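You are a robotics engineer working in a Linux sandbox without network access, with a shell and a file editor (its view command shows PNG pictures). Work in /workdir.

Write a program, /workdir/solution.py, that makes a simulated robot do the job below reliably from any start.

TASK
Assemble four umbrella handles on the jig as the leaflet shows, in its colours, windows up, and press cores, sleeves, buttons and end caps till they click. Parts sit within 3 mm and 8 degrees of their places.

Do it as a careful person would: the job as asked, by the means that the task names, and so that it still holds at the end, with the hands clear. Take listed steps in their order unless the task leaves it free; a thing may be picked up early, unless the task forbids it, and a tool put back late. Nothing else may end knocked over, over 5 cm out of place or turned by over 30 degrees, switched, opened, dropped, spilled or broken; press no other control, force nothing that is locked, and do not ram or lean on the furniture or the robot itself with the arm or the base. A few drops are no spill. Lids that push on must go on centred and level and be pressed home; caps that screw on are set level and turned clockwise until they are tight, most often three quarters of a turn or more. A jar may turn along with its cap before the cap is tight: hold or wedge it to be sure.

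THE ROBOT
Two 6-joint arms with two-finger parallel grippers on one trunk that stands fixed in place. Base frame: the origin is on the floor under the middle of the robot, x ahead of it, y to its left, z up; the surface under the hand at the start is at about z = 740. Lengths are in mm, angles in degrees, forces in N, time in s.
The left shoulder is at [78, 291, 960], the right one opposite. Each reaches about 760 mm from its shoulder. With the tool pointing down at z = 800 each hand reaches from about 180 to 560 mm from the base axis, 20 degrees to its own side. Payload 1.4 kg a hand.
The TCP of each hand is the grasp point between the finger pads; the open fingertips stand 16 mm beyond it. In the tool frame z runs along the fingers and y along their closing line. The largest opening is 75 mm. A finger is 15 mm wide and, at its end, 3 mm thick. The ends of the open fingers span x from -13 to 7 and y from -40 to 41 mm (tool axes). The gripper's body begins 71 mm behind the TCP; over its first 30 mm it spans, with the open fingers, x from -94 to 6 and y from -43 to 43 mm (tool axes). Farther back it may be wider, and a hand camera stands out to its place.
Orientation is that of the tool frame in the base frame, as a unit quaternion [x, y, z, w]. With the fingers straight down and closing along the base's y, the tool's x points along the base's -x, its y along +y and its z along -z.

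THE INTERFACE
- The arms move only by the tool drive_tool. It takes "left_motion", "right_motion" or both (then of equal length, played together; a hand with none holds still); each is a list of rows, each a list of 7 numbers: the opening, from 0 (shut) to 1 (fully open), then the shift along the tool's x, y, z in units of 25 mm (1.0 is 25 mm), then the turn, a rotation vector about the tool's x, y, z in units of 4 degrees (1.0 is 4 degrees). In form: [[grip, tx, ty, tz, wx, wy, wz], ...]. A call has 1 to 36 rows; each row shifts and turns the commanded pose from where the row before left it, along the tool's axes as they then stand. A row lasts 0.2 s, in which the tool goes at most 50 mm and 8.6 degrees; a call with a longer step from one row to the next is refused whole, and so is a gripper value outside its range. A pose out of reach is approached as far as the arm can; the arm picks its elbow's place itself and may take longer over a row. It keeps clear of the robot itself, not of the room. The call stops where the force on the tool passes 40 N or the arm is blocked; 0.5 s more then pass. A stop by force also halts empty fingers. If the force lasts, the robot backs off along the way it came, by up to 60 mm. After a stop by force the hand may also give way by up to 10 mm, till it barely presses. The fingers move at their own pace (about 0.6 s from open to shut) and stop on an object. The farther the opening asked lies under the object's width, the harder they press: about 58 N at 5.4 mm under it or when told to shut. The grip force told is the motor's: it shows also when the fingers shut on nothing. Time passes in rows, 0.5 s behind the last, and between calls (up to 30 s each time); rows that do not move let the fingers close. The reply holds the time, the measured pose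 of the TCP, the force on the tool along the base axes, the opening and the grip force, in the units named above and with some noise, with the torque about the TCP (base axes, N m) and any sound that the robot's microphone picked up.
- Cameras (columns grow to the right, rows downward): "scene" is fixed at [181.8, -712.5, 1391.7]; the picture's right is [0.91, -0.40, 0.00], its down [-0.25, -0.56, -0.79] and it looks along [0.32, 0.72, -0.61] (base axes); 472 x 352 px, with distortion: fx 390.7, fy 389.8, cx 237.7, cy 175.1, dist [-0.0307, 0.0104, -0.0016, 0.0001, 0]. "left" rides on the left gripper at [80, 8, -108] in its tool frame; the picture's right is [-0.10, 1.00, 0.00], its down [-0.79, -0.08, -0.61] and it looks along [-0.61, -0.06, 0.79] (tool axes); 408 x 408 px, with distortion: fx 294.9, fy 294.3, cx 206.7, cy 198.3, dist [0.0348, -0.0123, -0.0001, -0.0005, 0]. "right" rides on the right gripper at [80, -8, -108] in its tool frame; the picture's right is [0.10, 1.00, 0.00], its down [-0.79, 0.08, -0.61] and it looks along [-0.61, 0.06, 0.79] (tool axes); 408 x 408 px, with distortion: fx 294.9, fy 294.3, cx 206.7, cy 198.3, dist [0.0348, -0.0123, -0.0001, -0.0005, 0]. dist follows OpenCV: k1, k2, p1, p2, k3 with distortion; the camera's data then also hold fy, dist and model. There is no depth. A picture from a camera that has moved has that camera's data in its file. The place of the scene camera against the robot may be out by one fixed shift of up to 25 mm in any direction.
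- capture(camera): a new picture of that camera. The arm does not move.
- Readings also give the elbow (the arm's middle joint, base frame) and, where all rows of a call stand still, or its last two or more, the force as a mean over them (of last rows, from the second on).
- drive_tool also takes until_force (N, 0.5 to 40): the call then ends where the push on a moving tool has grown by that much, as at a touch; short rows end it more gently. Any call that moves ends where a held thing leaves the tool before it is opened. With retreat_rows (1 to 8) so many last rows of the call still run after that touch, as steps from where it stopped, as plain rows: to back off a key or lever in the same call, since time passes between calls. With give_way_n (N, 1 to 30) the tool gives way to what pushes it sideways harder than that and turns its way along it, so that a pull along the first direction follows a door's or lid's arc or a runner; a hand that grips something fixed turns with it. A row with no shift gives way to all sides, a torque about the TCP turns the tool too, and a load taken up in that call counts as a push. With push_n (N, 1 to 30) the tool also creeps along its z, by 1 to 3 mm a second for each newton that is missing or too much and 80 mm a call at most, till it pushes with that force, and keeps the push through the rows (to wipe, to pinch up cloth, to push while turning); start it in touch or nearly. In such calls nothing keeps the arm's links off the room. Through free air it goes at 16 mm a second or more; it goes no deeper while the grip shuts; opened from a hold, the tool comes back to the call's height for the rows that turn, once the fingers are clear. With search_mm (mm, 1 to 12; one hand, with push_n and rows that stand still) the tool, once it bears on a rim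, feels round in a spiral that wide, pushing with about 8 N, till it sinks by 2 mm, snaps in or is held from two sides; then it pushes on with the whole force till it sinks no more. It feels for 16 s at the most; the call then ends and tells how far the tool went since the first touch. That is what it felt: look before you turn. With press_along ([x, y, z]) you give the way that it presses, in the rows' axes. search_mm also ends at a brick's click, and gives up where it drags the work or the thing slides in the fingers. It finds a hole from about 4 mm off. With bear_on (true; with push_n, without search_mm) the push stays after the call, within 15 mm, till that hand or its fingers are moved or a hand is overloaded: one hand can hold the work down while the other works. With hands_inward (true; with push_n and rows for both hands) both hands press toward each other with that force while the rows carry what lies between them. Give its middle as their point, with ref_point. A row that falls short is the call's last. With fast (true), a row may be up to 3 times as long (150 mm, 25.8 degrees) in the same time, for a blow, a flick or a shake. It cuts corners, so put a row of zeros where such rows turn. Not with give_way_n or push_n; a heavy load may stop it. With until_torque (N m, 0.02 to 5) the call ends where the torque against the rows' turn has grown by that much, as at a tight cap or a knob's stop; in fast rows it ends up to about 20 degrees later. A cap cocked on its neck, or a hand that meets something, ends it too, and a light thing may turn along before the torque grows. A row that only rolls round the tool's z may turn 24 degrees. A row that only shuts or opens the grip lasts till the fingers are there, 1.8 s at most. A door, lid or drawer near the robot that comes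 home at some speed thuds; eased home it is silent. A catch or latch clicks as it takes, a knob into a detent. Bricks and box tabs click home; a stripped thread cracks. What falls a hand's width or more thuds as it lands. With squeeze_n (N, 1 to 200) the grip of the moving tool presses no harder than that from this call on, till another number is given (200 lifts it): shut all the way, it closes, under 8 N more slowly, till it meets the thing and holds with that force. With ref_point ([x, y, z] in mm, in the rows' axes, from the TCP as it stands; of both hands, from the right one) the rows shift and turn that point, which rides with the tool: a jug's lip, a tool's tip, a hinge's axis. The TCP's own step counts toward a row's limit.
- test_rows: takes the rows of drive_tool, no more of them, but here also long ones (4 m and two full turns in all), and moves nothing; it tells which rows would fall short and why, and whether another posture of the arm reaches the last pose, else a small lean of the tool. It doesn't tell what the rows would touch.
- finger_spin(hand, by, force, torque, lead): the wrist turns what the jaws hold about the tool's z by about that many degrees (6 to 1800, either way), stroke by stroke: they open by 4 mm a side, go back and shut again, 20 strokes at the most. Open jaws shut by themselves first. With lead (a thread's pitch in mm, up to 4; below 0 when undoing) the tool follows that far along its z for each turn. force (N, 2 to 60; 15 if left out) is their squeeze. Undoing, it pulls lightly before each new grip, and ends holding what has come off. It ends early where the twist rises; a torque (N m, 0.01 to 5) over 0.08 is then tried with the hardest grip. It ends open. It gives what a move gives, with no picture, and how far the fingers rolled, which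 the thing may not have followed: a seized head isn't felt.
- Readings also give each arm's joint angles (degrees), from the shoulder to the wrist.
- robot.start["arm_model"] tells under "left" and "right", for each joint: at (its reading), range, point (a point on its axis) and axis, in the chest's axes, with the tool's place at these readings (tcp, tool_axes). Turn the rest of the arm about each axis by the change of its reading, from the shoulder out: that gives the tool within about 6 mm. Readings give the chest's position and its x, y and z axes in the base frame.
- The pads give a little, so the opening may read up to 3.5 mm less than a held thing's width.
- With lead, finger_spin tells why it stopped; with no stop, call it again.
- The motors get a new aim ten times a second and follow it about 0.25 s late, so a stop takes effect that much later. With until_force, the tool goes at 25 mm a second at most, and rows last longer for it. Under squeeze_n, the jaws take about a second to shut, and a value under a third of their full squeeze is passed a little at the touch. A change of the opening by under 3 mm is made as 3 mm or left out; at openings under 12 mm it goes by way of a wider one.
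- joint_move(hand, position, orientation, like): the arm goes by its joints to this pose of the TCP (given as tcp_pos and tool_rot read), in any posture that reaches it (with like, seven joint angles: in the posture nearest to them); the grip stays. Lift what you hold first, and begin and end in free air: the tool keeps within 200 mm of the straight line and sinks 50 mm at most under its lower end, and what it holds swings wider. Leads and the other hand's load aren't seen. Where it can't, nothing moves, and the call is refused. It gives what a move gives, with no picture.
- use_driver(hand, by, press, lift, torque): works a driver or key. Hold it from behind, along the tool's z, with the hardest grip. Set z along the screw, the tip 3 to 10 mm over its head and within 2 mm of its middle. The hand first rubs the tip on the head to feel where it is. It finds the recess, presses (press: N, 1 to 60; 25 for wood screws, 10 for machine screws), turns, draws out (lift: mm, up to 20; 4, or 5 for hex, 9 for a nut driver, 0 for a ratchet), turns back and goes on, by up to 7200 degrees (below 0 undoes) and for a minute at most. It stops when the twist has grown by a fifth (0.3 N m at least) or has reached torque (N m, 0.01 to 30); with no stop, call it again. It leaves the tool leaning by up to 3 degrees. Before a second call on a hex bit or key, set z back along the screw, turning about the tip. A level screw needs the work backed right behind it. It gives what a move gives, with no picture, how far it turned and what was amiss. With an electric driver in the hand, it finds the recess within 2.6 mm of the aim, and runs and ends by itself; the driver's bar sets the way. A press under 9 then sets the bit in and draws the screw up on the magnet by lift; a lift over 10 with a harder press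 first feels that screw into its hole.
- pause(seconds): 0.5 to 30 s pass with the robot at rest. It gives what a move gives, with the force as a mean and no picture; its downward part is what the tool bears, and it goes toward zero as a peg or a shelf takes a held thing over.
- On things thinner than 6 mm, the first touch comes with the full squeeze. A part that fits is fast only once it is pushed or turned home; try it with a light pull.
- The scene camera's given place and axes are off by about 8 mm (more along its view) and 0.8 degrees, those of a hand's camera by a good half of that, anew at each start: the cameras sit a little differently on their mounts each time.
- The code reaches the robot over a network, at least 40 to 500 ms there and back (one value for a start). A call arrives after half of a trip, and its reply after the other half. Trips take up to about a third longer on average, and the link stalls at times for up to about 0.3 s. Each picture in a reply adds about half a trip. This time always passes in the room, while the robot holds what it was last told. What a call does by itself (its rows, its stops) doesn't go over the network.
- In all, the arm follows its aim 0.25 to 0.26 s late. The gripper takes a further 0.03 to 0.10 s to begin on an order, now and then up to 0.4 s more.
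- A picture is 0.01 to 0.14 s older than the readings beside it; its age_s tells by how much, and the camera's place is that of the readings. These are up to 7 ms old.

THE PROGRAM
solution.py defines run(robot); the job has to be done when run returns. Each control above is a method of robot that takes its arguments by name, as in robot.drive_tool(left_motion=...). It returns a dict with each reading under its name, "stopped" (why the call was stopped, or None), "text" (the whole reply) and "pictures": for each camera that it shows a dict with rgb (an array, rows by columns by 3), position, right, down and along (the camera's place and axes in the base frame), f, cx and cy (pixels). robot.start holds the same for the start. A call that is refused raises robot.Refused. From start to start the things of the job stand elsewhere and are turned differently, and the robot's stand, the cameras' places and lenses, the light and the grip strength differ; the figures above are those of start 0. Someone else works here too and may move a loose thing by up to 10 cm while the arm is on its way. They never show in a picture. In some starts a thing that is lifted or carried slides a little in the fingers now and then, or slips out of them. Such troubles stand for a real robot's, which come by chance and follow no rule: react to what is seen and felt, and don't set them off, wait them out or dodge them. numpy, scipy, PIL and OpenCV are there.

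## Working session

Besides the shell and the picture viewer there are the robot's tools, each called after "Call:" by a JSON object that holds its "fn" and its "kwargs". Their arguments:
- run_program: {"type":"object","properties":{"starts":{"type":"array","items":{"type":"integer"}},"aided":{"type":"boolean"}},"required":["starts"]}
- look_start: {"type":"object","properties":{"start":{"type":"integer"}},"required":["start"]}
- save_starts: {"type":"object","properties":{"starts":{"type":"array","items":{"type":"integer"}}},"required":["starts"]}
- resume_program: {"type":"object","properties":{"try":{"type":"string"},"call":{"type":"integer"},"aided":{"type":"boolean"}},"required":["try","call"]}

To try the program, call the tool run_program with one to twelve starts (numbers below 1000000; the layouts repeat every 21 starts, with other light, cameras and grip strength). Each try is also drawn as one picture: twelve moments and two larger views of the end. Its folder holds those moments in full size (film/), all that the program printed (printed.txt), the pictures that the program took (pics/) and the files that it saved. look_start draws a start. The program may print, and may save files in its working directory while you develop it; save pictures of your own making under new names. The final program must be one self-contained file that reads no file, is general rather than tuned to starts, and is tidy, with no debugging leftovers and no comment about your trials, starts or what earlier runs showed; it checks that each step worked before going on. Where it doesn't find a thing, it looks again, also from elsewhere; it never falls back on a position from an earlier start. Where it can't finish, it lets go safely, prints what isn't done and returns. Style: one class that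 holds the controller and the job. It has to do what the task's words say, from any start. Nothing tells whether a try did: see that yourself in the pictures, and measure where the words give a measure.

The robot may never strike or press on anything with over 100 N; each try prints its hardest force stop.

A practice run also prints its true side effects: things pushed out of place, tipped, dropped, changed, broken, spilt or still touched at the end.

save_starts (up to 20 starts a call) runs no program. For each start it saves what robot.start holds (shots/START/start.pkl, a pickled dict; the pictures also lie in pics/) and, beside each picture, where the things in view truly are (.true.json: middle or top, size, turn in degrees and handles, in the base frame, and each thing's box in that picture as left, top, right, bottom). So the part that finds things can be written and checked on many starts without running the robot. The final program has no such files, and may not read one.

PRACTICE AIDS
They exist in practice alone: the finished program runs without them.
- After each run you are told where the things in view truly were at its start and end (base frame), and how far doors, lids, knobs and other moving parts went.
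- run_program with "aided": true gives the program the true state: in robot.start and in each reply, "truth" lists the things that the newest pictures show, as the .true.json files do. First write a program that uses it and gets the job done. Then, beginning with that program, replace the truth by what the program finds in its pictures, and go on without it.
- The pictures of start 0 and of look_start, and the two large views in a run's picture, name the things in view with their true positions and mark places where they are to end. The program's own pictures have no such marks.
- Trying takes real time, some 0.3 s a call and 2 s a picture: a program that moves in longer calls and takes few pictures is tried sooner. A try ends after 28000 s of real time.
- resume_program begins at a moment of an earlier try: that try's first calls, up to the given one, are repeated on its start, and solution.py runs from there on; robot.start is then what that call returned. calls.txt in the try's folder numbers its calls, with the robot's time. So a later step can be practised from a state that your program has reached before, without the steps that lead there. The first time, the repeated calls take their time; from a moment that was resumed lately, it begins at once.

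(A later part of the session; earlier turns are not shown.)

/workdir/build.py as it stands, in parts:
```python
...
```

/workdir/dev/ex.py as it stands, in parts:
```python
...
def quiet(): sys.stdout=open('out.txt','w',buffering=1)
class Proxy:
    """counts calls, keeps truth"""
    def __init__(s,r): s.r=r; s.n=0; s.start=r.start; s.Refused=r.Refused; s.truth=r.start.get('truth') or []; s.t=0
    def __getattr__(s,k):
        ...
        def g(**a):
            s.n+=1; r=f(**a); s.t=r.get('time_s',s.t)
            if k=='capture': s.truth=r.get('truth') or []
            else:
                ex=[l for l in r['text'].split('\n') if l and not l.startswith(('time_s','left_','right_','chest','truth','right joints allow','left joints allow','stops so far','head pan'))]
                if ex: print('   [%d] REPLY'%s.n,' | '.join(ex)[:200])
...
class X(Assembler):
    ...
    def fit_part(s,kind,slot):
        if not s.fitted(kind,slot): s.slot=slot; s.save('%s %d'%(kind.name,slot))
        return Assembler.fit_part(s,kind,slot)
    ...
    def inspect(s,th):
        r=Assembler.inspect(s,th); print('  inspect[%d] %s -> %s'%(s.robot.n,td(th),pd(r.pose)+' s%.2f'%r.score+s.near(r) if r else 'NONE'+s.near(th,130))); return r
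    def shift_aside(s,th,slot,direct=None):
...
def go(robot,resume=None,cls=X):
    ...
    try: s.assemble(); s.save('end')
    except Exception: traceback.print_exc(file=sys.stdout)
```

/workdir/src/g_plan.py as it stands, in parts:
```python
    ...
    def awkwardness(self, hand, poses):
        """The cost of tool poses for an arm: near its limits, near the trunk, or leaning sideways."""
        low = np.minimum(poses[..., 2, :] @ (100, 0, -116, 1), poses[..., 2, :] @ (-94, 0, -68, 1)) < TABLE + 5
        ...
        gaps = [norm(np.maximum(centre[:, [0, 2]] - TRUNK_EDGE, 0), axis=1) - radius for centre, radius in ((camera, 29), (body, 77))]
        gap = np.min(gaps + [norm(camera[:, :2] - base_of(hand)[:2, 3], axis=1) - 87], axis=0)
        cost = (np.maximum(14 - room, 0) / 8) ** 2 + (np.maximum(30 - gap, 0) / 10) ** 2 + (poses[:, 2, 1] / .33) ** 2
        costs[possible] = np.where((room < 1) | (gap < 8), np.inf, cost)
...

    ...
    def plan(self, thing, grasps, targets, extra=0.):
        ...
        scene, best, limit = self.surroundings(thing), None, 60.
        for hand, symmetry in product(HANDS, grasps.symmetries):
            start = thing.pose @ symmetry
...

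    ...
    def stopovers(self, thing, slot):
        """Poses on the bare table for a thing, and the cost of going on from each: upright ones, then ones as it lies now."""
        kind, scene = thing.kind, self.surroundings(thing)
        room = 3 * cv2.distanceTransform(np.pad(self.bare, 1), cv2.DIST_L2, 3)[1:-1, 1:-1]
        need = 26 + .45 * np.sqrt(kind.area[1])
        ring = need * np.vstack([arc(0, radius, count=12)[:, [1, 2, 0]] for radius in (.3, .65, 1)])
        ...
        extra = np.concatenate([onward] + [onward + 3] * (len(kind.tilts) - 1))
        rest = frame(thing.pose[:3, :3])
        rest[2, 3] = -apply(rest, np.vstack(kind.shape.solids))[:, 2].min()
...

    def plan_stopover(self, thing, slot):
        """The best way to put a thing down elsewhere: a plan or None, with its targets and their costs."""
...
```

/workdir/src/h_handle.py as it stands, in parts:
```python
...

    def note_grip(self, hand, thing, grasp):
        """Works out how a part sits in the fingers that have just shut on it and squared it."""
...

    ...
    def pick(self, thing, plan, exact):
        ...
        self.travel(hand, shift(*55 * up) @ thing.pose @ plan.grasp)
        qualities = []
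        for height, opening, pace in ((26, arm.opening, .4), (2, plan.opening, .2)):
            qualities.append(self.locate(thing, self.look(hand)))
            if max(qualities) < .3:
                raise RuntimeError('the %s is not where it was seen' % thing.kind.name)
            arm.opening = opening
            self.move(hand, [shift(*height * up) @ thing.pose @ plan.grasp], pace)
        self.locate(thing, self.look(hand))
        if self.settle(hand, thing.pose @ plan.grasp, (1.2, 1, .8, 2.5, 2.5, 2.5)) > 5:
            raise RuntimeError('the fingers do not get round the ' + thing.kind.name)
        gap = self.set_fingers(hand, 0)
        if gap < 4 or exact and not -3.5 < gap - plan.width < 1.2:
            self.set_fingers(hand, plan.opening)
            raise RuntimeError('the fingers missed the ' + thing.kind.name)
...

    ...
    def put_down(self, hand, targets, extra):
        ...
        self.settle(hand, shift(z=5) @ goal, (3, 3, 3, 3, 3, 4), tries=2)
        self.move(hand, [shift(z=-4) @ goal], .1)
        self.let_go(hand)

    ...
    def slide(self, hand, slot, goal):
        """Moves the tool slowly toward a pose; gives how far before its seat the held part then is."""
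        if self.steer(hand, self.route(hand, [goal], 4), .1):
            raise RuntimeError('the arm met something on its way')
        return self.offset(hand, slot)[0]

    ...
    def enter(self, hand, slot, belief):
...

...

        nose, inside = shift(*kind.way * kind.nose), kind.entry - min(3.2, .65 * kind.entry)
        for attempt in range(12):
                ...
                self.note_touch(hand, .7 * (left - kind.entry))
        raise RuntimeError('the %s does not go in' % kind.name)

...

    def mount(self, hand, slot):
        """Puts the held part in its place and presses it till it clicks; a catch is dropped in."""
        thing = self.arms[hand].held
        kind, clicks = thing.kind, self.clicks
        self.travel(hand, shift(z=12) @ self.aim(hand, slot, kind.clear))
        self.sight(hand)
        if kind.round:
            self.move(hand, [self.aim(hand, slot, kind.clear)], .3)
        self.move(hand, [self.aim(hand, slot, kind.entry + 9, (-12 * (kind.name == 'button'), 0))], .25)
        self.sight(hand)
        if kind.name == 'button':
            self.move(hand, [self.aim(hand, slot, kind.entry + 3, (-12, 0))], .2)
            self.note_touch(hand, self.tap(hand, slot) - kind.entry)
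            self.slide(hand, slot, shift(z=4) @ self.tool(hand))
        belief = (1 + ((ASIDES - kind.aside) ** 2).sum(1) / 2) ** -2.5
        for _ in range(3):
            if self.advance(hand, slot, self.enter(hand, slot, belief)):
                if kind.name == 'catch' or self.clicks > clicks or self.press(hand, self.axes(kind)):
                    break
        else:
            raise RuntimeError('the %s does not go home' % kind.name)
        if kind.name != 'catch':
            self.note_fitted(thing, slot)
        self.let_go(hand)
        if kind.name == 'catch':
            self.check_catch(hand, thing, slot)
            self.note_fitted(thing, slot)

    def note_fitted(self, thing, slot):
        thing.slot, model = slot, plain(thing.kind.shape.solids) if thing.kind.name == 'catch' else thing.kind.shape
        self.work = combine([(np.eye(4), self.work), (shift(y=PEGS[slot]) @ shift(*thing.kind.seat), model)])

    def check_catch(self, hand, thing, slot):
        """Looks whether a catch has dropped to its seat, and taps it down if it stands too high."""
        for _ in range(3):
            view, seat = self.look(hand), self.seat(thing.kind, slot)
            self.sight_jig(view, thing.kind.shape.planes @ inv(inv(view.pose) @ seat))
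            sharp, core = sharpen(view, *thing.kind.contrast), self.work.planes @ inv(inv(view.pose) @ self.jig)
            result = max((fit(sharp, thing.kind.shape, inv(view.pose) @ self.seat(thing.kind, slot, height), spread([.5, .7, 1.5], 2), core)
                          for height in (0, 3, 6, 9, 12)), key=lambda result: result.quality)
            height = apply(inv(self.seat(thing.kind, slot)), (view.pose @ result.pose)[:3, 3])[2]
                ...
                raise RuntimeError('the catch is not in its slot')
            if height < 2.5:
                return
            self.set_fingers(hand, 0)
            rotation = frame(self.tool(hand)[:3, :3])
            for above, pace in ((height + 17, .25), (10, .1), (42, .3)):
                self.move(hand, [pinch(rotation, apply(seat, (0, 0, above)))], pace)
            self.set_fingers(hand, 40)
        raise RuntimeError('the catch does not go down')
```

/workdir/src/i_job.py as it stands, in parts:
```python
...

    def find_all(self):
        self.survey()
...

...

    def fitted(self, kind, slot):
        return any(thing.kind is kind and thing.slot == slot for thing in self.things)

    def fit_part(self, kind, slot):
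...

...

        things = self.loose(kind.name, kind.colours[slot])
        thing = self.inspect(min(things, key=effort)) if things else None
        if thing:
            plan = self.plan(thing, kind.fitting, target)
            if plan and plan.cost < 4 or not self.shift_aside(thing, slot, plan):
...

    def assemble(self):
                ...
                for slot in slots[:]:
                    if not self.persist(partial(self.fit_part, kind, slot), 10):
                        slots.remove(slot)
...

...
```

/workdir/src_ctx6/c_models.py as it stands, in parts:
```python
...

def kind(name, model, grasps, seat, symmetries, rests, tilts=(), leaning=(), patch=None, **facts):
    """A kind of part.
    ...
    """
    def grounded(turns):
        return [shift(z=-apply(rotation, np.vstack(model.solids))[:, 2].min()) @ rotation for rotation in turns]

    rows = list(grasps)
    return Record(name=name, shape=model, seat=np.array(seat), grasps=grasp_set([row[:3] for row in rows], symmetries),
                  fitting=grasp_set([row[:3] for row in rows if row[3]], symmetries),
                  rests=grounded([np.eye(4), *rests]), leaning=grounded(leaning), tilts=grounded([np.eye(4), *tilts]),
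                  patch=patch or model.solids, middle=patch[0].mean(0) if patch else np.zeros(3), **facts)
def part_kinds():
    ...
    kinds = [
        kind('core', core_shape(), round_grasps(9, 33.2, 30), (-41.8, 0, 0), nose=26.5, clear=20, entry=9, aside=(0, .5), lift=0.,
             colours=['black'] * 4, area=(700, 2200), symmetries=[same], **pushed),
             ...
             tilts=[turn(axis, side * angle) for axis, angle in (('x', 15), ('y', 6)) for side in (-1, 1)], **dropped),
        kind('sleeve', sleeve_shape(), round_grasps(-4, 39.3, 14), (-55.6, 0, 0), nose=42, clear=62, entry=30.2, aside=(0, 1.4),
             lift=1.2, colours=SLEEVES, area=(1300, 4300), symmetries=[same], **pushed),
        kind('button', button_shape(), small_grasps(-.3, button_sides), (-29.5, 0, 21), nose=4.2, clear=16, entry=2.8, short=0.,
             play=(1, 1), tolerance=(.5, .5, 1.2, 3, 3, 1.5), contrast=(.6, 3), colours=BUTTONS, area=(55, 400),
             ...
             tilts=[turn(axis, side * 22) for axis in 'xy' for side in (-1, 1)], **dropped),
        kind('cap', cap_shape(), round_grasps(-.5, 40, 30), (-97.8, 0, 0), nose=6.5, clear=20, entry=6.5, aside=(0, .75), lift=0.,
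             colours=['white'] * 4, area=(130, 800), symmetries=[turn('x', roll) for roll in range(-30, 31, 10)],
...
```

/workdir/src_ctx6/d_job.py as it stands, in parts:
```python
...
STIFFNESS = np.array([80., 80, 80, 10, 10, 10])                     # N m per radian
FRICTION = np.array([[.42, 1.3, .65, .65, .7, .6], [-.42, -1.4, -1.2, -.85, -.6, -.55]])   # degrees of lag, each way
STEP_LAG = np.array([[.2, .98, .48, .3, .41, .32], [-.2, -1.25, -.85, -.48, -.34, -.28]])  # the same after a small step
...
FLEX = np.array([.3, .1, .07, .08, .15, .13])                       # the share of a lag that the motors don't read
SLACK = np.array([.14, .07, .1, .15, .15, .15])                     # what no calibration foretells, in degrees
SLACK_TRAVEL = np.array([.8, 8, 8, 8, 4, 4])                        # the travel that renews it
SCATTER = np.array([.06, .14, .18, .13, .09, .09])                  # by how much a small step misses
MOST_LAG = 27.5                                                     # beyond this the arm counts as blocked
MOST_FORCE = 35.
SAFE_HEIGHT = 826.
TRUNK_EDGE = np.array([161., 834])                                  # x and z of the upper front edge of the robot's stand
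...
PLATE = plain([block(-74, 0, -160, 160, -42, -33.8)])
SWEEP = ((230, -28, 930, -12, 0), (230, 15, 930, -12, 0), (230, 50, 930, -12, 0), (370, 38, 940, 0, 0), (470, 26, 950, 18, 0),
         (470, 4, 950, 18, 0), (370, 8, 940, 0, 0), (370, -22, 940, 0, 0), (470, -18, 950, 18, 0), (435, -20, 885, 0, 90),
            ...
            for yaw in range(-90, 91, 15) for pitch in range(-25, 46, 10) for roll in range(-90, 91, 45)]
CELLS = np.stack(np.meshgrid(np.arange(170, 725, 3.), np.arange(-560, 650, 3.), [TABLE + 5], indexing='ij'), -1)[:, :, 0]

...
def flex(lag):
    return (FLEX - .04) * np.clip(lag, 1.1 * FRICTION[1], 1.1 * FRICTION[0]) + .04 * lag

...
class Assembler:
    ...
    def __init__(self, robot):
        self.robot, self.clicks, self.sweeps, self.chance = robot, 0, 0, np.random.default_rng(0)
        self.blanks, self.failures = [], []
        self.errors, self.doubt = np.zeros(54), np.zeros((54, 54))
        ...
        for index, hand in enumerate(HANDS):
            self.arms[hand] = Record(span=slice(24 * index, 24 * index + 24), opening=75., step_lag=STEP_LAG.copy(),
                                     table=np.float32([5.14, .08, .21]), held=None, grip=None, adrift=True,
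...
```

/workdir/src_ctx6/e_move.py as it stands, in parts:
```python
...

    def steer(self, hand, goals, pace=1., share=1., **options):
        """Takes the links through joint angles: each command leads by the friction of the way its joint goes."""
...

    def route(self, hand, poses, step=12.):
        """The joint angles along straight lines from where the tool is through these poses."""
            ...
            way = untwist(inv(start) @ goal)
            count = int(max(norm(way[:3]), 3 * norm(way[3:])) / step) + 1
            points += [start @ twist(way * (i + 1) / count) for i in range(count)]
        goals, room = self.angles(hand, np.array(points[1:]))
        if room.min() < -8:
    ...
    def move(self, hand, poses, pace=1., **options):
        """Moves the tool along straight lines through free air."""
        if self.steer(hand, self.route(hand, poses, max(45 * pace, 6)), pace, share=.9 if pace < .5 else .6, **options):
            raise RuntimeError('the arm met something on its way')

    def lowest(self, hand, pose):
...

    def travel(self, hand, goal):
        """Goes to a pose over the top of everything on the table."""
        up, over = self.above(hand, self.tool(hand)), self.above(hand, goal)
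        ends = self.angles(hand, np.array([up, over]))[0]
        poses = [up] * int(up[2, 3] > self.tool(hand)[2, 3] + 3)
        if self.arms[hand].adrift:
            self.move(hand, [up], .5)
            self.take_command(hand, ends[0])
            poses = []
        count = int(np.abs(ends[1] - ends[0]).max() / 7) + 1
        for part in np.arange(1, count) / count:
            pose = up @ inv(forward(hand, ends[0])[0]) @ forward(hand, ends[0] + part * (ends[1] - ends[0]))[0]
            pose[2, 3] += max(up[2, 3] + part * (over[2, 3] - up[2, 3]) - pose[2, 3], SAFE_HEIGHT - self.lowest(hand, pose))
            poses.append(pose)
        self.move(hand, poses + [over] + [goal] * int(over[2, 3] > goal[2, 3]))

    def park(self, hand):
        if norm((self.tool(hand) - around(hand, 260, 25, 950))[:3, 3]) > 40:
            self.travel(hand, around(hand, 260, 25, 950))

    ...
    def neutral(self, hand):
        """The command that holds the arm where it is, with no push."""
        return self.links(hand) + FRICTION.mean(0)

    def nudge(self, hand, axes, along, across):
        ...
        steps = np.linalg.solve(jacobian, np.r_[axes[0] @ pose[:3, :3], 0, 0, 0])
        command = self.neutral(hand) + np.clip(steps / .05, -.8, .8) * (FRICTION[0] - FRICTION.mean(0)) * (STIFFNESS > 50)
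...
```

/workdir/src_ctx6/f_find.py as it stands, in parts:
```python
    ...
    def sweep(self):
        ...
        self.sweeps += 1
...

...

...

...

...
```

```bash
cd /workdir; cp -r src src_ctx7; cat > tmp/ed1.py <<'E'
import re
def sub(f,a,b,n=1):
    s=open('src/'+f).read(); assert s.count(a)>=1,(f,a); assert n!=1 or s.count(a)==1,(f,a,s.count(a)); open('src/'+f,'w').write(s.replace(a,b))
def between(f,a,b,new):
    s=open('src/'+f).read(); i=s.index(a); j=s.index(b,i) if b else len(s); open('src/'+f,'w').write(s[:i]+new+s[j:])
E
cat > tmp/ed2.py <<'E'
from ed1 import *
between('d_job.py','FRICTION = ','KICK = ','''FRICTION = np.array([.38, .62, .2, .65, .67, .56])                  # degrees by which a joint trails its command
LEVER_FRICTION = np.array([0, .0011, .0009, .0022, 0, 0])           # more for each mm that the tool stands out from it
BEND_FRICTION = np.array([0, .008, .0045, 0, 0, 0])                 # and for each degree that it is bent
IMBALANCE = {'left': (-.03, -.1, -.22, 0, .01, .08), 'right': (0, -.4, .02, -.02, .1, .11)}   # its lag when at ease
EASE = np.array([.13, .22, .18, .29, .29, .27])                     # so much less lag is left after a small step
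''')
sub('d_job.py','''SLACK = np''','''FLEX_RANGE = np.array([[-.46, -1.54, -1.32, -.94, -.66, -.6], [.46, 1.43, .72, .72, .77, .66]])   # the lags that it holds for
SLACK = np''')
sub('d_job.py','np.clip(lag, 1.1 * FRICTION[1], 1.1 * FRICTION[0])','np.clip(lag, *FLEX_RANGE)')
sub('d_job.py','SCATTER = np.array([.06, .14, .18, .13, .09, .09])','SCATTER = np.array([.08, .16, .2, .15, .1, .1])  ')
sub('d_job.py','(230, 50, 930, -12, 0), (370, 38, 940, 0, 0)','(230, 45, 930, -12, 0), (370, 33, 940, 0, 0)')
sub('d_job.py','np.arange(-560, 650, 3.)','np.arange(-560, 740, 3.)')
sub('d_job.py','step_lag=STEP_LAG.copy()','drag=np.zeros((2, 6))')
sub('d_job.py','self.blanks, self.failures = [], []','self.blanks, self.failures, self.wall = [], [], 605.')
between('e_move.py','    def steer(','    def route(','''    def friction(self, hand, way=0.):
        """How far the joints trail their commands while they turn one way (1) or the other (-1), or are at ease (0)."""
        arm = self.arms[hand]
        pose, jacobian = forward(hand, arm.joints)
        levers = -np.degrees(pose[2, :3] @ jacobian[:3])
        size = FRICTION + LEVER_FRICTION * levers + BEND_FRICTION * arm.joints + arm.drag[1]
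        return IMBALANCE[hand] + arm.drag[0] + way * size

    def note_lag(self, hand, way, excess):
        """Learns from the joints that have just turned and trailed by so much more than foreseen."""
        arm, excess = self.arms[hand], np.clip(excess, -.5, .5) * way
        arm.drag = np.clip(arm.drag + [.22 * excess * way, .1 * excess], [[-.6], [-.3]], [[.6], [.3]])

    def steer(self, hand, goals, pace=1., **options):
        """Takes the links through joint angles: each command leads by the friction of the way its joint goes."""
        now, commands, way = self.links(hand), [], np.zeros(6)
        low, easy, high = self.friction(hand, np.array([[-1], [0], [1]]))
        lead = np.clip(self.arms[hand].command - now, low, high)
        for goal in goals:
            way = np.sign(goal - now) * (np.abs(goal - now) > .04)
            lag = easy + way * (high - easy) * (1 if pace < .5 else .6)
            fresh = np.where(way, lag + flex(lag), lead)
            if pace < .5 and np.abs(fresh - lead).max() > .4:
                commands.append((now + .85 * fresh + .15 * lead, 1.))
            now, lead = np.where(way, goal, now), fresh
            commands.append((now + lead, pace))
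        if self.drive({hand: commands}, 1, **options):
            raise RuntimeError('the arm met something on its way')
        if FEELING < pace < .5:
            self.note_lag(hand, way, now - self.links(hand))

    def step(self, hand, steps):
        """Turns some links by a little."""
        arm, start, way = self.arms[hand], self.links(hand), np.sign(steps)
        lag = self.friction(hand, way) - way * EASE
        lag += .18 * np.clip(start + steps + flex(lag) - arm.joints, -1, 1)
        lag = np.where(way, lag, np.clip(arm.command - arm.joints, *self.friction(hand, np.array([[-.55], [.55]]))))
        command = start + steps + flex(lag) + lag
        if self.drive({hand: [(command + way * KICK, 1.), (command, 1.)]}):
            raise RuntimeError('the arm met something on its way')
        self.note_lag(hand, way, start + steps - self.links(hand))

''')
sub('d_job.py','SAFE_HEIGHT = 826.','FEELING = .1                                                        # the pace of a move that may end in a touch\nSAFE_HEIGHT = 826.')
sub('e_move.py','''            count = int(max(norm(way[:3]), 3 * norm(way[3:])) / step) + 1
            points += [start @ twist(way * (i + 1) / count) for i in range(count)]
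        goals, room = self.angles(hand, np.array(points[1:]))''','''            count = int(max(norm(way[:3]), 3 * norm(way[3:])) / step + .99)
            points += [start @ twist(way * (i + 1) / count) for i in range(count)]
        goals, room = self.angles(hand, np.array(points[1:] or points))''')
sub('e_move.py','''        """Moves the tool along straight lines through free air."""
        if self.steer(hand, self.route(hand, poses, max(45 * pace, 6)), pace, share=.9 if pace < .5 else .6, **options):
            raise RuntimeError('the arm met something on its way')
''','''        """Moves the tool along straight lines."""
        self.steer(hand, self.route(hand, poses, 45 * pace), pace, **options)
''')
between('e_move.py','    def travel(','    def park(','''    def travel(self, hand, goal):
        """Goes to a pose over the top of everything on the table, and well round the shoulder."""
        up, over = self.above(hand, self.tool(hand)), self.above(hand, goal)
        radials = [(pose @ (0, 0, -108, 1) - base_of(hand)[:, 3])[:3] * (1, 1, 0) for pose in (up, over)]
        first, last = (shift(*unit(radial) * max(0, 205 - norm(radial))) @ pose for radial, pose in zip(radials, (up, over)))
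        poses, ends = [up, first], self.angles(hand, np.array([first, last]))[0]
        if self.arms[hand].adrift:
            self.move(hand, poses, .5)
            poses = []
            with suppress(self.robot.Refused):
                self.take_command(hand, ends[0])
        count = int(np.abs(ends[1] - ends[0]).max() / 7) + 1
        for part in np.arange(1, count) / count:
            pose = first @ inv(forward(hand, ends[0])[0]) @ forward(hand, ends[0] + part * (ends[1] - ends[0]))[0]
            pose[2, 3] += max(up[2, 3] + part * (over[2, 3] - up[2, 3]) - pose[2, 3], SAFE_HEIGHT - self.lowest(hand, pose))
            poses.append(pose)
        self.move(hand, poses + [last, over, goal])

''')
sub('e_move.py','return self.links(hand) + FRICTION.mean(0)','return self.links(hand) + self.friction(hand)')
sub('e_move.py','command = self.neutral(hand) + np.clip(steps / .05, -.8, .8) * (FRICTION[0] - FRICTION.mean(0)) * (STIFFNESS > 50)','command = self.links(hand) + self.friction(hand, np.clip(steps / .05, -.8, .8) * (STIFFNESS > 50))')
# finding
between('f_find.py','        views, swing = [], ','        return views\n','''        views, (swing, twirl) = [], ((0, 0), (-4, -25), (-2, 20))[self.sweeps % 3]
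        self.sweeps += 1
        for hand, arm in self.arms.items():
            arm.opening = 75.
            self.park(hand)
        for station in np.add(SWEEP, (0, swing, 0, 0, twirl)):
            self.drive({hand: [(inverse(hand, around(hand, *station))[0], 1.)] for hand in HANDS}, 1)
            views += [self.look(hand) for hand in HANDS]
''')
between('f_find.py','    def inspect(','    def map_table(','''    def inspect(self, thing):
        """Looks closely at where a thing should be; tells whether it lies there or near by, and forgets it if not."""
        self.forget([thing])
        for _ in range(3):
            place = thing.pose[:3, 3]
            views = self.look_at(place, 2)
            for fixture in self.fixtures:
                if views and len(fixture.shape.edges) and (np.abs(apply(inv(fixture.pose), place)) < (65, 145, 30)).all():
                    fixture.pose = (self.find_tray(views[:1], fixture.pose) or fixture).pose
            for found in self.spot(views, thing.kind, thing.colour, 1, .3, place):
                symmetries = [np.eye(4)] if thing.kind.round else thing.kind.grasps.symmetries
                pose = max((found.pose @ symmetry for symmetry in symmetries), key=lambda pose: np.trace(inv(thing.pose) @ pose))
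                confirmed = thing.score > .42 and norm(untwist(inv(thing.pose) @ pose)) < 25
                thing.pose, thing.score, thing.doubt = pose, found.score, upright_doubt(pose, (4, 4, 2.5), (2, 2, 4))
                if found.score > (.42 if confirmed else .55):
                    self.things.append(thing)
                    return True
        self.blanks.append(thing)
        return False

''')
sub('f_find.py','''        wood = (votes''','''        self.wall = self.top[..., 1].max() + 5
        wood = (votes''')
sub('f_find.py','''        level, size = apply''','''        if kind.name == 'core':
            masks = [cv2.morphologyEx(np.uint8(mask), cv2.MORPH_CLOSE, np.ones((5, 5))) > 0 for mask in masks]
        level, size = apply''')
sub('f_find.py','pose=pose, slot=None, score=score,','pose=pose, slot=None, sides=None, score=score,')
# planning
sub('g_plan.py','near its limits, near the trunk, or leaning sideways','near its limits, the trunk or the room\'s wall, or leaning sideways')
sub('g_plan.py','''        gap = np.min(gaps + [norm(camera[:, :2] - base_of(hand)[:2, 3], axis=1) - 87], axis=0)
''','''        wrist = (poses @ (-44, 0, -240, 1))[:, :2]
        forearm = wrist + 135 * unit(wrist - base_of(hand)[:2, 3])
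        gaps += [self.wall + 8 - y for y in (forearm[:, 1], camera[:, 1] + 45, body[:, 1] + 75)]
        gap = np.min(gaps + [norm(camera[:, :2] - base_of(hand)[:2, 3], axis=1) - 95], axis=0)
''')
sub('g_plan.py','product(HANDS, grasps.symmetries):','product(HANDS, grasps.symmetries[:thing.sides]):')
between('g_plan.py',"        rest = frame(thing.pose[:3, :3])",'    def plan_stopover(','''        rest = grounded(kind.shape, frame(thing.pose[:3, :3]))
        upright = max((rest @ symmetry)[2, 2] for symmetry in kind.grasps.symmetries[:thing.sides])
        if upright > .95:
            return (targets, extra), (poses @ turn('x', 180 * (rest[2, 2] < 0)), onward)
        poses, onward = self.shortlist(places, rest, kind.grasps, targets[::5], extra[::5])
        if upright < -.9:
            side, tipped = (grounded(kind.shape, turn('x', angle)) for angle in (90, 110))
            targets, extra = self.shortlist(places, side, kind.grasps, targets[::5], extra[::5])
            targets, onward = targets @ inv(side) @ tipped, onward + 25
        return (np.vstack([targets, poses]), np.r_[extra, onward + 5]), (poses, onward + 5)

''')
sub('g_plan.py','upright ones, then ones as it lies now."""','''upright ones, then ones as it lies now.

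        A thing that lies upside down is put on its side first.
        """''')
sub('c_models.py','''def kind(name''','''def grounded(model, rotation):
    """The pose of a shape that is turned so and stands on z = 0."""
    return shift(z=-apply(rotation, np.vstack(model.solids))[:, 2].min()) @ rotation


def kind(name''')
sub('c_models.py','''    def grounded(turns):
        return [shift(z=-apply(rotation, np.vstack(model.solids))[:, 2].min()) @ rotation for rotation in turns]

    rows = list(grasps)
''','''    rows = list(grasps)
    rests, leaning, tilts = ([grounded(model, rotation) for rotation in turns]
                             for turns in ([np.eye(4), *rests], leaning, [np.eye(4), *tilts]))
''')
sub('c_models.py','rests=grounded([np.eye(4), *rests]), leaning=grounded(leaning), tilts=grounded([np.eye(4), *tilts]),','rests=rests, leaning=leaning, tilts=tilts,')
sub('c_models.py','aside=(0, .5)','aside=(0, .3)'); sub('c_models.py','aside=(0, 1.4)','aside=(0, .8)'); sub('c_models.py','aside=(0, .75)','aside=(0, -.6)')
sub('c_models.py','lift=1.2','lift=1.6')
sub('c_models.py','small_grasps(-.3, button_sides)','small_grasps(.3, button_sides)'); sub('c_models.py','entry=2.8','entry=4.')
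# handling
between('h_handle.py','        qualities = []\n','        gap = self.set_fingers(hand, 0)\n','''        for height, opening, pace in ((26, arm.opening, .4), (2, plan.opening, .2)):
            if self.locate(thing, self.look(hand)) < .25:
                raise RuntimeError('the %s is not where it was seen' % thing.kind.name)
            arm.opening = opening
            self.move(hand, [shift(*height * up) @ thing.pose @ plan.grasp], pace)
        view = self.look(hand)
        self.locate(thing, view)
        if exact and thing.kind.name == 'button':
            self.feel_floor(thing, view)
        if self.settle(hand, thing.pose @ plan.grasp, (1.2, 1, .8, 2.5, 2.5, 2.5)) > 5:
            raise RuntimeError('the fingers do not get round the ' + thing.kind.name)
''')
sub('h_handle.py','''    def note_grip(''','''    def feel_floor(self, thing, view):
        """Lowers the open fingers till they stand beside a flat part, which tells its height better than a picture."""
        self.move(view.hand, [shift(z=-13) @ self.tool(view.hand)], FEELING)
        rise = self.lowest(view.hand, self.tool(view.hand)) + thing.kind.rests[0][2, 3] - thing.pose[2, 3]
        sight = (thing.pose - view.pose)[:3, 3]
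        if -5.5 < rise < 4:
            thing.pose = shift(*sight * rise / sight[2]) @ thing.pose
        return rise

    def note_grip(''')
sub('h_handle.py','[shift(z=-4) @ goal], .1)','[shift(z=-4) @ goal], FEELING)')
sub('h_handle.py','''        if self.steer(hand, self.route(hand, [goal], 4), .1):
            raise RuntimeError('the arm met something on its way')
''','''        self.move(hand, [goal], FEELING)
''')
between('h_handle.py','        nose, inside = shift','        raise RuntimeError(\'the %s does not go in\'','''        nose, inside, drift = shift(*kind.way * kind.nose), kind.entry - (1.4 if kind.name == 'button' else 3.2), np.zeros(2)
        for attempt in range(12):
            aside = ASIDES[np.argmax(passes(ASIDES) @ belief)]
            self.move(hand, [self.aim(hand, slot, kind.entry + 3, aside - drift)], .15 if attempt == 0 else FEELING)
            for _ in range(1 + (attempt == 0)):
                if attempt % 3 == 0:
                    self.sight(hand)
                goal = self.aim(hand, slot, kind.entry + 2, aside - drift)
                self.settle(hand, goal @ arm.grip @ nose, kind.tolerance, arm.grip @ nose, 4)
            places = [self.offset(hand, slot)[1]]
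            left = self.tap(hand, slot)
            places.append(self.offset(hand, slot)[1])
            if left > inside or kind.name == 'button':
                self.nudge(hand, self.axes(kind), 2.2, 1.3)
            if self.offset(hand, slot)[0] < inside:
                return aside
            drift = np.clip(drift + .35 * (places[1] - aside), -3, 3)
            belief *= np.prod(1 - .5 * passes(np.array([places[1], self.offset(hand, slot)[1]])), axis=0)
            if kind.name == 'catch' and attempt == 0:
                self.note_touch(hand, .7 * (left - kind.entry))
''')
between('h_handle.py','    def mount(','    def note_fitted(','''    def mount(self, hand, slot):
        """Puts the held part in its place and sees that it is home."""
        thing = self.arms[hand].held
        kind, clicks = thing.kind, self.clicks
        self.travel(hand, shift(z=12) @ self.aim(hand, slot, kind.clear))
        self.sight(hand)
        if kind.round:
            self.move(hand, [self.aim(hand, slot, kind.clear)], .3)
        self.move(hand, [self.aim(hand, slot, kind.entry + 9, (-12 * (kind.name == 'button'), 0))], .25)
        self.sight(hand)
        belief = (1 + ((ASIDES - kind.aside) ** 2).sum(1) / 2) ** -2.5
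        if kind.name == 'button':
            self.move(hand, [self.aim(hand, slot, kind.entry + 3, (-12, 0))], .2)
            self.note_touch(hand, self.tap(hand, slot) - kind.entry)
            self.slide(hand, slot, shift(z=4) @ self.tool(hand))
            self.enter(hand, slot, belief)
            self.let_go(hand)
            return self.press_button(hand, thing, slot, clicks)
        for _ in range(3):
            if self.advance(hand, slot, self.enter(hand, slot, belief)):
                if kind.name == 'catch':
                    self.let_go(hand)
                    return self.check_catch(hand, thing, slot)
                if self.clicks > clicks or self.press(hand, self.axes(kind)):
                    self.note_fitted(thing, slot)
                    return self.let_go(hand)
        raise RuntimeError('the %s does not go home' % kind.name)

    def poke(self, hand, place):
        """Shuts the fingers and sets their tips on a place from above."""
        self.set_fingers(hand, 0)
        pose = pinch(frame(self.tool(hand)[:3, :3]), place)
        self.move(hand, [shift(z=5) @ pose], .25)
        self.settle(hand, shift(z=4) @ pose, (1.5, 1, 2, 4, 4, 6), tries=3)
        self.move(hand, [shift(z=-9) @ self.tool(hand)], FEELING)

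    def press_button(self, hand, thing, slot, clicks):
        """Presses a button that lies in its window.  One that won't click is upside down, and is taken out to be turned."""
        kind = thing.kind
        for attempt in range(2):
            if self.clicks == clicks:
                view = self.look(hand)
                self.sight_jig(view, self.blockers(view))
                self.poke(hand, apply(self.seat(kind, slot), (0, 0, 5.5)))
                self.nudge(hand, self.axes(kind), 3 + 3 * attempt, 1 + 3 * attempt)
                self.press(hand, self.axes(kind))
                self.move(hand, [shift(*30 * self.way_up(hand, self.tool(hand))) @ self.tool(hand)], .3)
                self.set_fingers(hand, 40)
        if self.clicks > clicks:
            return self.note_fitted(thing, slot)
        thing.pose, thing.sides = self.seat(kind, slot, 1) @ turn('x', 180), 2
        thing.doubt = spread(1.5, 3)
        self.persist(partial(self.shift_aside, thing, slot), 3)

''')
sub('h_handle.py','''            if height < 2.5:
                return
            self.set_fingers(hand, 0)
            rotation = frame(self.tool(hand)[:3, :3])
            for above, pace in ((height + 17, .25), (10, .1), (42, .3)):
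                self.move(hand, [pinch(rotation, apply(seat, (0, 0, above)))], pace)
            self.set_fingers(hand, 40)
''','''            if height < 2.5:
                return self.note_fitted(thing, slot)
            self.poke(hand, apply(seat, (0, 0, height + 12)))
            for above, pace in ((10, FEELING), (42, .3)):
                self.move(hand, [pinch(frame(self.tool(hand)[:3, :3]), apply(seat, (0, 0, above)))], pace)
            self.set_fingers(hand, 40)
''')
# job
between('i_job.py','    def find_all(','    def fitted(','''    def complete(self):
        """Whether every part is on the jig or known to lie somewhere."""
        return not any(self.wanted(kind, colour) for kind in self.kinds.values() for colour in kind.colours)

    def find_all(self):
        self.survey()
        for thing in self.loose():
            if thing.score < .6:
                self.inspect(thing)
        return self.complete()

    def clear_jig(self):
        """Moves away the catches and buttons that the handles would cover or screen."""
        for thing in self.loose('catch') + self.loose('button'):
            if self.in_the_way(thing.pose[:3, 3]):
                if not self.inspect(thing):
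                    self.find_all()
                    return False
                if self.in_the_way(thing.pose[:3, 3]):
                    nearest = np.argmin(np.abs(PEGS - apply(inv(self.jig), thing.pose[:3, 3])[1]))
                    self.shift_aside(thing, nearest if thing.kind.name == 'catch' else BUTTONS.index(thing.colour))
        return not any(self.in_the_way(thing.pose[:3, 3]) for thing in self.loose('catch') + self.loose('button'))

''')
sub('i_job.py','''        thing = self.inspect(min(things, key=effort)) if things else None
        if thing:
''','''        thing = min(things, key=effort, default=None)
        if thing and self.inspect(thing):
''')
sub('i_job.py','kind, slot), 10)','kind, slot), 14)')
E
cd tmp && python - <<'E'
import os,sys; os.chdir('/workdir'); sys.path.insert(0,'tmp'); exec(open('tmp/ed2.py').read())
E
cd /workdir; python build.py; cat dev/mock.py | head -60
```

```text
import sys,os;sys.path.insert(0,'/workdir/dev')
from dv import *
import json,runpy
class Mock:
    class Refused(Exception): pass
    def __init__(s,n=0):
        s.start=load(f'/workdir/shots/{n}/start.pkl'); s.t=0
        s.start['truth']=sum([json.load(open(f))['things'] for f in glob.glob(f'/workdir/shots/{n}/pics/*.true.json')],[])
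        s.l={h:np.delete(s.start[h+'_joint angles'],2) for h in HANDS}; s.c={h:s.l[h].copy() for h in HANDS}; s.g={h:75. for h in HANDS}
        s.m={h:inv(forward(h,s.l[h])[0])@campose(s.start['pictures'][h]) for h in HANDS}
    def q(s,h): return (s.l[h]+FLEX*s.c[h])/(1+FLEX)
    def rep(s):
        s.t+=.6; r=dict(stopped=None,text='',time_s=s.t)
        for h in HANDS:
            r.update({h+'_joint angles':np.insert(s.q(h),2,0).round(1).tolist(),h+'_tcp_pos':forward(h,s.q(h))[0][:3,3].round(1).tolist(),h+'_finger_gap':s.g[h],h+'_force':[0,0,0],h+'_grasp_force':0})
        return r
    def aim(s,h,T):
        q,m=inverse(h,T)
        if m<-9: print('MOCK out of reach',h,q)
        s.c[h]=q; F=FRICTION*(1+FLEX); s.l[h]=np.clip(s.l[h],q-F[0],q-F[1])
    def drive_tool(s,**k):
        for h in HANDS:
            R=k.get(h+'_motion')
            if R is None: continue
            assert 1<=len(R)<=36; json.dumps(k)
            for r in R:
                assert norm(r[1:4])<=2 and norm(r[4:])<=2.15 and 0<=r[0]<=1,r
                s.aim(h,forward(h,s.c[h])[0]@twist(np.array(r[1:])*[25,25,25,4,4,4])); s.g[h]=r[0]*75 or 32; s.t+=.2
        return s.rep()
    def joint_move(s,hand,position,orientation): s.aim(hand,frame(Rotation.from_quat(orientation).as_matrix(),position)); return s.rep()
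    def pause(s,seconds): return s.rep()
    def capture(s,camera):
        p=dict(s.start['pictures'][camera])
        if camera!='scene':
            T=forward(camera,s.q(camera))[0]@s.m[camera]; p.update(position=T[:3,3],right=T[:3,0],down=T[:3,1],along=T[:3,2])
        return dict(stopped=None,text='',pictures={camera:p},truth=s.start['truth'])
if __name__=='__main__':
    os.makedirs('/workdir/tmp/mock',exist_ok=True); os.chdir('/workdir/tmp/mock'); m=Mock(int(sys.argv[1]) if len(sys.argv)>1 else 0)
    runpy.run_path('/workdir/solution.py')['run'](m); import resource; print("mock time",m.t,"MB",resource.getrusage(0).ru_maxrss//1024)
```

```bash
cd /workdir; cat > tmp/ed3.py <<'E'
import sys; sys.path.insert(0,'tmp')
from ed1 import *
sub('h_handle.py','.15 if attempt == 0 else FEELING','.15')
sub('h_handle.py','''            return self.press_button(hand, thing, slot, clicks)
''','''            if not self.persist(partial(self.press_button, hand, thing, slot, clicks), 2):
                self.turn_over(thing, slot)
            return
''')
sub('h_handle.py','''                    return self.check_catch(hand, thing, slot)
''','''                    self.check_catch(hand, thing, slot)
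                    return
''')
sub('h_handle.py','''                    return self.let_go(hand)
''','''                    self.let_go(hand)
                    return
''')
sub('h_handle.py','''                return self.note_fitted(thing, slot)
            self.poke''','''                self.note_fitted(thing, slot)
                return
            self.poke''')
between('h_handle.py','    def press_button(','    def note_fitted(','''    def press_button(self, hand, thing, slot, clicks):
        """Presses a button that lies in its window with the fingertips; tells whether it has clicked."""
        if self.clicks == clicks:
            view = self.look(hand)
            self.sight_jig(view, self.blockers(view))
            self.poke(hand, apply(self.seat(thing.kind, slot), (0, 0, 5.5)))
            self.nudge(hand, self.axes(thing.kind), 4, 2)
            self.press(hand, self.axes(thing.kind))
            self.move(hand, [shift(*30 * self.way_up(hand, self.tool(hand))) @ self.tool(hand)], .3)
            self.set_fingers(hand, 40)
        if self.clicks > clicks:
            self.note_fitted(thing, slot)
        return self.clicks > clicks

    def turn_over(self, thing, slot):
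        """Takes out a button that won't click.  Its faces look alike, so only this shows that it lies upside down."""
        thing.pose, thing.doubt, thing.sides = self.seat(thing.kind, slot, 1) @ turn('x', 180), spread(1.5, 3), 2
        self.persist(partial(self.shift_aside, thing, slot), 3)

''')
s=open('dev/ex.py').read()
s=s.replace('''            s.n+=1; r=f(**a)''','''            s.n+=1
            if s.n>s.limit: raise Abort()
            r=f(**a)''').replace('class Proxy:','class Abort(BaseException): pass\nclass Proxy:\n    limit=2200').replace('    """counts calls, keeps truth"""\n','')
s=s.replace("if k=='capture': s.truth=r.get('truth') or []","if k=='capture': s.truth=r.get('truth') or []; s.seen.update({t['name']:t for t in s.truth})").replace('s.t=0\n','s.t=0; s.seen={}\n')
s=s.replace("'head pan'))]","'head pan')) and 'hardest press' not in l]")
s=s.replace('''        r=Assembler.inspect(s,th); print('  inspect[%d] %s -> %s'%(s.robot.n,td(th),pd(r.pose)+' s%.2f'%r.score+s.near(r) if r else 'NONE'+s.near(th,130))); return r''','''        t=td(th); n=s.robot.n; r=Assembler.inspect(s,th); print('  inspect[%d+%d] %s -> %s'%(n,s.robot.n-n,t,pd(th.pose)+' s%.2f'%th.score+s.near(th) if r else 'NONE'+s.near(th,130))); return r
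    def feel_floor(s,th,v): r=Assembler.feel_floor(s,th,v); print('   floor %.2f'%r)
    def press_button(s,h,th,slot,c):
        n=s.robot.n; r=Assembler.press_button(s,h,th,slot,c); print('  BUTTON[%d]'%n,r,s.near(Record(kind=th.kind,pose=s.seat(th.kind,slot))),'seat',s.seat(th.kind,slot)[:3,3]); return r
    def poke(s,h,p): Assembler.poke(s,h,p); print('   poke',(s.tool(h)-pinch(frame(s.tool(h)[:3,:3]),p))[:3,3])''')
s=s.replace("s.slot=slot; s.save('%s %d'%(kind.name,slot))","s.slot=slot; s.save('%s %d'%(kind.name,slot))")
s=s.replace("except Exception: traceback.print_exc(file=sys.stdout)","except Abort: print('ABORT')\n    except Exception: traceback.print_exc(file=sys.stdout)\n    for h,a in s.arms.items(): print('drag',h,a.drag.ravel())")
open('dev/ex.py','w').write(s)
s=open('dev/mock.py').read()
s=s.replace('F=FRICTION*(1+FLEX)','F=FLEX_RANGE[::-1]/1.1*(1+FLEX)')
open('dev/mock.py','w').write(s)
E
python tmp/ed3.py; python build.py; cat > solution.py <<'E'
import sys;sys.path.insert(0,'/workdir/dev')
from ex import *
class Y(X):
    only=None
    def fit_part(s,kind,slot):
        if s.only is None:
            odd=[BUTTONS.index(k.split()[0]) for k,t in s.robot.seen.items() if k.endswith('button') and t.get('tilt',0)>20]
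            s.only=odd[0] if odd else 1
        return slot!=s.only or X.fit_part(s,kind,slot)
def run(robot):
    Proxy.limit=900; go(robot,cls=Y)
E
sed -i 's/A=state(.022.,s,N); th=/A=state("022",s,N); A.wall=650; th=/' tmp/i1.py; python tmp/i1.py; timeout 500 python dev/mock.py 0; tail -5 tmp/mock/out.txt
```

```text
0 105 catch [497.  10. 761.] [(array([503.,   6., 760.]), np.float64(0.46))]
0 133 core [ 348. -141.  766.] [(array([ 355., -141.,  767.]), np.float64(0.9))]
0 137 core [ 361. -209.  764.] [(array([ 352., -205.,  766.]), np.float64(0.84)), (array([ 357., -141.,  766.]), np.float64(0.72)), (array([ 348., -268.,  766.]), np.float64(0.6))]
0 367 core [231.  93. 759.] []
2 155 core [ 355. -102.  763.] [(array([ 353., -101.,  765.]), np.float64(0.89))]
3 207 core [ 306. -167.  764.] [(array([ 302., -166.,  764.]), np.float64(0.86))]
5 80 core [ 336. -196.  767.] [(array([ 343., -201.,  763.]), np.float64(0.77))]
13 79 core [ 306. -355.  764.] [(array([ 295., -358.,  762.]), np.float64(0.83))]
13 83 core [ 311. -230.  766.] [(array([ 304., -236.,  763.]), np.float64(0.75))]
13 573 catch [421. 540. 759.] [(array([431., 606., 750.]), np.float64(0.5))]
14 159 core [ 355. -283.  767.] [(array([ 354., -279.,  765.]), np.float64(0.9))]
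== core 0  call 892 t 1492 cpu 84 MB 252
ABORT
drag left [0. 0. 0. 0. 0. 0. 0. 0. 0. 0. 0. 0.]
drag right [0. 0. 0. 0. 0. 0. 0. 0. 0. 0. 0. 0.]
mock time 1506.2000000001624 MB 252
```

```bash
cd /workdir; cat > tmp/p3.py <<'E'
from v1 import *
for s,n in((0,1275),(3,None),(2,930)):
    NN=sorted(int(f[-8:-4]) for f in glob.glob(f"runs/022_start{s}/state_*"))
    import re
    if n is None: n=int(re.search(r'== button 0  call (\d+)',open(f'runs/022_start{s}/out.txt').read())[1])
    A=state('022',s,n); A.wall=A.top[...,1].max()+5; A.bare=np.pad(A.bare,((0,0),(0,CELLS.shape[1]-A.bare.shape[1])))
    for t in A.things: t.sides=None
    for slot in (0,3):
        th=A.loose('button',BUTTONS[slot])[0]; K=th.kind
        th.pose,th.sides=A.seat(K,slot,1)@turn('x',180),2
        for k in range(5):
            t0=time.time(); p=A.plan(th,K.fitting,A.seat(K,slot)[None])
            if p: print('  direct',p.hand,'%.1f'%p.cost); break
            p,T,ex=A.plan_stopover(th,slot)
            if not p: print('  NONE'); break
            poses=T@p.grasp; c=A.awkwardness(p.hand,poses)+ex; b=np.argmin(c); P=T[b]
            print(s,slot,p.hand,'cost %.1f'%p.cost,'w',p.width,'tool',untwist(p.start@p.grasp@DOWN)[3:].round(),'->',P[:3,3].round(),'tilt %.0f'%np.degrees(np.arccos(P[2,2])),untwist(poses[b]@DOWN)[3:].round(),'t %.0f'%(time.time()-t0))
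            tilt=np.degrees(np.arccos(np.clip(P[2,2],-1,1))); ax=unit(np.cross((0,0,1),P[:3,2])); R=cv2.Rodrigues(ax*np.radians(round(tilt/90)*90-tilt))[0]
            th.pose=shift(*P[:2,3],TABLE)@grounded(K.shape,frame(R@P[:3,:3]))
E
python tmp/p3.py
```

```text
0 0 left cost 30.3 w 11.2 tool [ 0. -0.  0.] -> [440. 277. 744.] tilt 180 [ -0.  -0. -90.] t 2
0 0 left cost 31.1 w 11.2 tool [-0.  0. 90.] -> [494. 277. 744.] tilt 180 [  0.   0. -60.] t 2
0 0 left cost 31.1 w 16.3 tool [ 0.  0. 30.] -> [467. 520. 744.] tilt 180 [0. 0. 0.] t 2
0 0 left cost 31.1 w 16.3 tool [0. 0. 0.] -> [467. 331. 744.] tilt 180 [ 0.  0. 75.] t 2
0 0 left cost 31.1 w 11.2 tool [ -0.   0. -15.] -> [332. -74. 744.] tilt 180 [   0.    0. -150.] t 2
0 3 left cost 4.9 w 16.3 tool [-23. -24. -87.] -> [467. 358. 746.] tilt 110 [-31.  31.  86.] t 3
0 3 left cost 4.3 w 16.3 tool [ 14.  14. -89.] -> [359.  34. 746.] tilt 22 [-33. -42. -70.] t 2
  direct right 0.1
3 0 left cost 30.3 w 11.2 tool [-0.  0.  1.] -> [413. 250. 744.] tilt 180 [-0. -0. 76.] t 2
3 0 left cost 6.4 w 16.3 tool [  2.  18. -14.] -> [413. 250. 746.] tilt 110 [ 20. -49.  42.] t 3
3 0 left cost 4.2 w 16.3 tool [-7. 17. 45.] -> [359. 250. 746.] tilt 22 [ 13. -49.  28.] t 2
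  direct left 0.0
3 3 right cost 30.3 w 11.2 tool [-0.  0.  1.] -> [ 332. -425.  744.] tilt 180 [ -0.   0. -59.] t 2
3 3 right cost 31.1 w 11.2 tool [ -0.   0. -59.] -> [ 332. -371.  744.] tilt 180 [ -0.   0. -14.] t 1
3 3 right cost 31.1 w 11.2 tool [ -0.   0. -14.] -> [ 305. -371.  744.] tilt 180 [-0. -0. 76.] t 1
3 3 right cost 9.2 w 16.3 tool [  2.  18. -14.] -> [413. 223. 746.] tilt 110 [ 27. -47.  56.] t 1
3 3 left cost 9.3 w 16.3 tool [-3.  5. 60.] -> [413. 250. 745.] tilt 90 [-2.  6. 45.] t 2
2 0 left cost 30.3 w 11.2 tool [-0.  0.  0.] -> [359.  61. 744.] tilt 180 [   0.    0. -105.] t 1
2 0 right cost 5.1 w 16.3 tool [-26.   3. 163.] -> [ 386. -452.  746.] tilt 110 [ 20. -49.  42.] t 4
2 0 right cost 4.2 w 16.3 tool [-7. 17. 45.] -> [332.   7. 746.] tilt 22 [ 33. -42.  70.] t 1
  direct left 0.0
2 3 left cost 30.9 w 11.2 tool [  0. -12.   0.] -> [332.  61. 744.] tilt 180 [  5. -11.  45.] t 2
2 3 left cost 31.2 w 11.2 tool [  -0.   -0. -135.] -> [332. 277. 744.] tilt 180 [ -0.  -0. -60.] t 2
2 3 left cost 31.2 w 11.2 tool [ -0.  -0. -60.] -> [467. 358. 744.] tilt 180 [ 0. -0. 60.] t 1
2 3 left cost 31.2 w 11.2 tool [ 0. -0. 60.] -> [278. 277. 744.] tilt 180 [ 0. -0. 90.] t 1
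2 3 left cost 31.2 w 11.2 tool [ 0. -0. 90.] -> [440. 493. 744.] tilt 180 [  0.  -0. -30.] t 1
```

```bash
cd /workdir; cat > tmp/ed4.py <<'E'
import sys; sys.path.insert(0,'tmp')
from ed1 import *
between('g_plan.py',"        poses, onward = self.shortlist(places, rest, kind.grasps","        return (np.vstack([targets, poses])",'''        if upright < -.9:
            side, tipped = (grounded(kind.shape, turn('x', angle)) for angle in (90, 110))
            targets, extra = self.shortlist(places, side, kind.grasps, targets[::5], extra[::5])
            targets = targets @ inv(side) @ tipped
        poses, onward = self.shortlist(places, rest, kind.grasps, targets[::5], extra[::5])
''')
E
python tmp/ed4.py; python build.py; python tmp/p3.py; cat tmp/p2.py | head -30
```

```text
0 0 left cost 32.9 w 16.3 tool [-14.  14.  90.] -> [440. 547. 746.] tilt 110 [ 34. -44.  69.] t 3
0 0 left cost 36.0 w 8.4 tool [ -0.   0. -15.] -> [278. 277. 745.] tilt 90 [  -0.    0. -105.] t 1
0 0 left cost 4.2 w 16.3 tool [  2.  18. -15.] -> [494. 493. 746.] tilt 22 [ -0. -50.  -0.] t 1
  direct left 0.0
0 3 left cost 31.5 w 16.3 tool [-23. -24. -87.] -> [251. 250. 746.] tilt 110 [ 10.  39. -29.] t 2
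0 3 left cost 36.0 w 8.4 tool [-0. -0. 60.] -> [413. 304. 745.] tilt 90 [-0. -0. 45.] t 1
0 3 left cost 5.2 w 16.3 tool [-12. -28. -44.] -> [332.  88. 746.] tilt 22 [  49.   13. -143.] t 1
  direct right 0.1
3 0 left cost 32.9 w 16.3 tool [-14.  14.  90.] -> [413. 250. 746.] tilt 110 [ -7. -52. -14.] t 3
3 0 left cost 4.3 w 16.3 tool [  2.  18. -15.] -> [440. 412. 746.] tilt 22 [-13. -49. -28.] t 2
  direct left 0.0
3 3 right cost 33.4 w 16.3 tool [ 14.  14. -88.] -> [ 521. -344.  746.] tilt 110 [-14. -51. -28.] t 3
3 3 right cost 12.6 w 16.3 tool [ -2.  -6. -30.] -> [278. 115. 745.] tilt 90 [ 4. -5. 75.] t 1
3 3 left cost 36.0 w 16.3 tool [  -0.   -0. -105.] -> [359. 412. 745.] tilt 90 [ 0. -0. 75.] t 3
3 3 left cost 6.4 w 16.3 tool [  38.   29. -100.] -> [278.  34. 744.] tilt 0 [ -56.  -23. -125.] t 1
  direct right 0.0
2 0 left cost 32.9 w 16.3 tool [ 14.  14. -89.] -> [305. 250. 746.] tilt 110 [-34. -44. -69.] t 3
2 0 left cost 4.2 w 16.3 tool [ 12.  15. -74.] -> [440. 412. 746.] tilt 22 [ 33. -42.  70.] t 2
  direct left 0.0
2 3 right cost 34.0 w 16.3 tool [ 24. -23.  88.] -> [ 278. -236.  746.] tilt 110 [-21.  36.  57.] t 3
2 3 right cost 5.8 w 16.3 tool [ 16. -27.  59.] -> [359. -20. 746.] tilt 22 [-49.  13. 143.] t 1
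  direct left 0.0
from v1 import *
from sv import *
for s,k,p in [(7,'core',(274,-145)),(10,'catch',(550,-3)),(15,'button',(505,212)),(4,'button',(506,-65))]:
    A=stock(s); th=min(A.loose(k),key=lambda t:norm(t.pose[:2,3]-p)); K=th.kind; sc=A.surroundings(th)
    print(s,k,untwist(inv(A.jig)@th.pose).round(1),untwist(th.pose).round(1))
    t0=time.time(); G=K.grasps if K.round else grasp_set(rough_grasps(K.shape,th.pose),[np.eye(4)]); print('  grasps',len(G.costs),'%.1fs'%(time.time()-t0))
    for h in HANDS:
        P=th.pose@G.poses; c=A.awkwardness(h,P); u=np.flatnonzero(np.isfinite(c))
        if not len(u): continue
        pts=hand_points(G.widths[u]+8)@np.swapaxes(P[u,:3,:3],1,2)+P[u,None,:3,3]
        g=distance(pts+np.multiply.outer((0,11,24),A.way_up(h,P[u])[:,None]),sc)-np.minimum(.05*(16-SKIN[:,2]),5); w=g.min((0,2))
        for i in np.argsort(-w)[:3]:
            lv,pt=np.unravel_index(g[:,i].argmin(),g[:,i].shape); print('  ',h,len(u),'worst %.1f'%w[i],'level',lv,SKIN[pt].round(),'jig',apply(inv(A.jig),pts[i,pt]).round(),'rot',untwist(P[u[i]]@DOWN)[3:].round(),'cost %.1f+%.1f'%(G.costs[u[i]],c[u[i]]))
```

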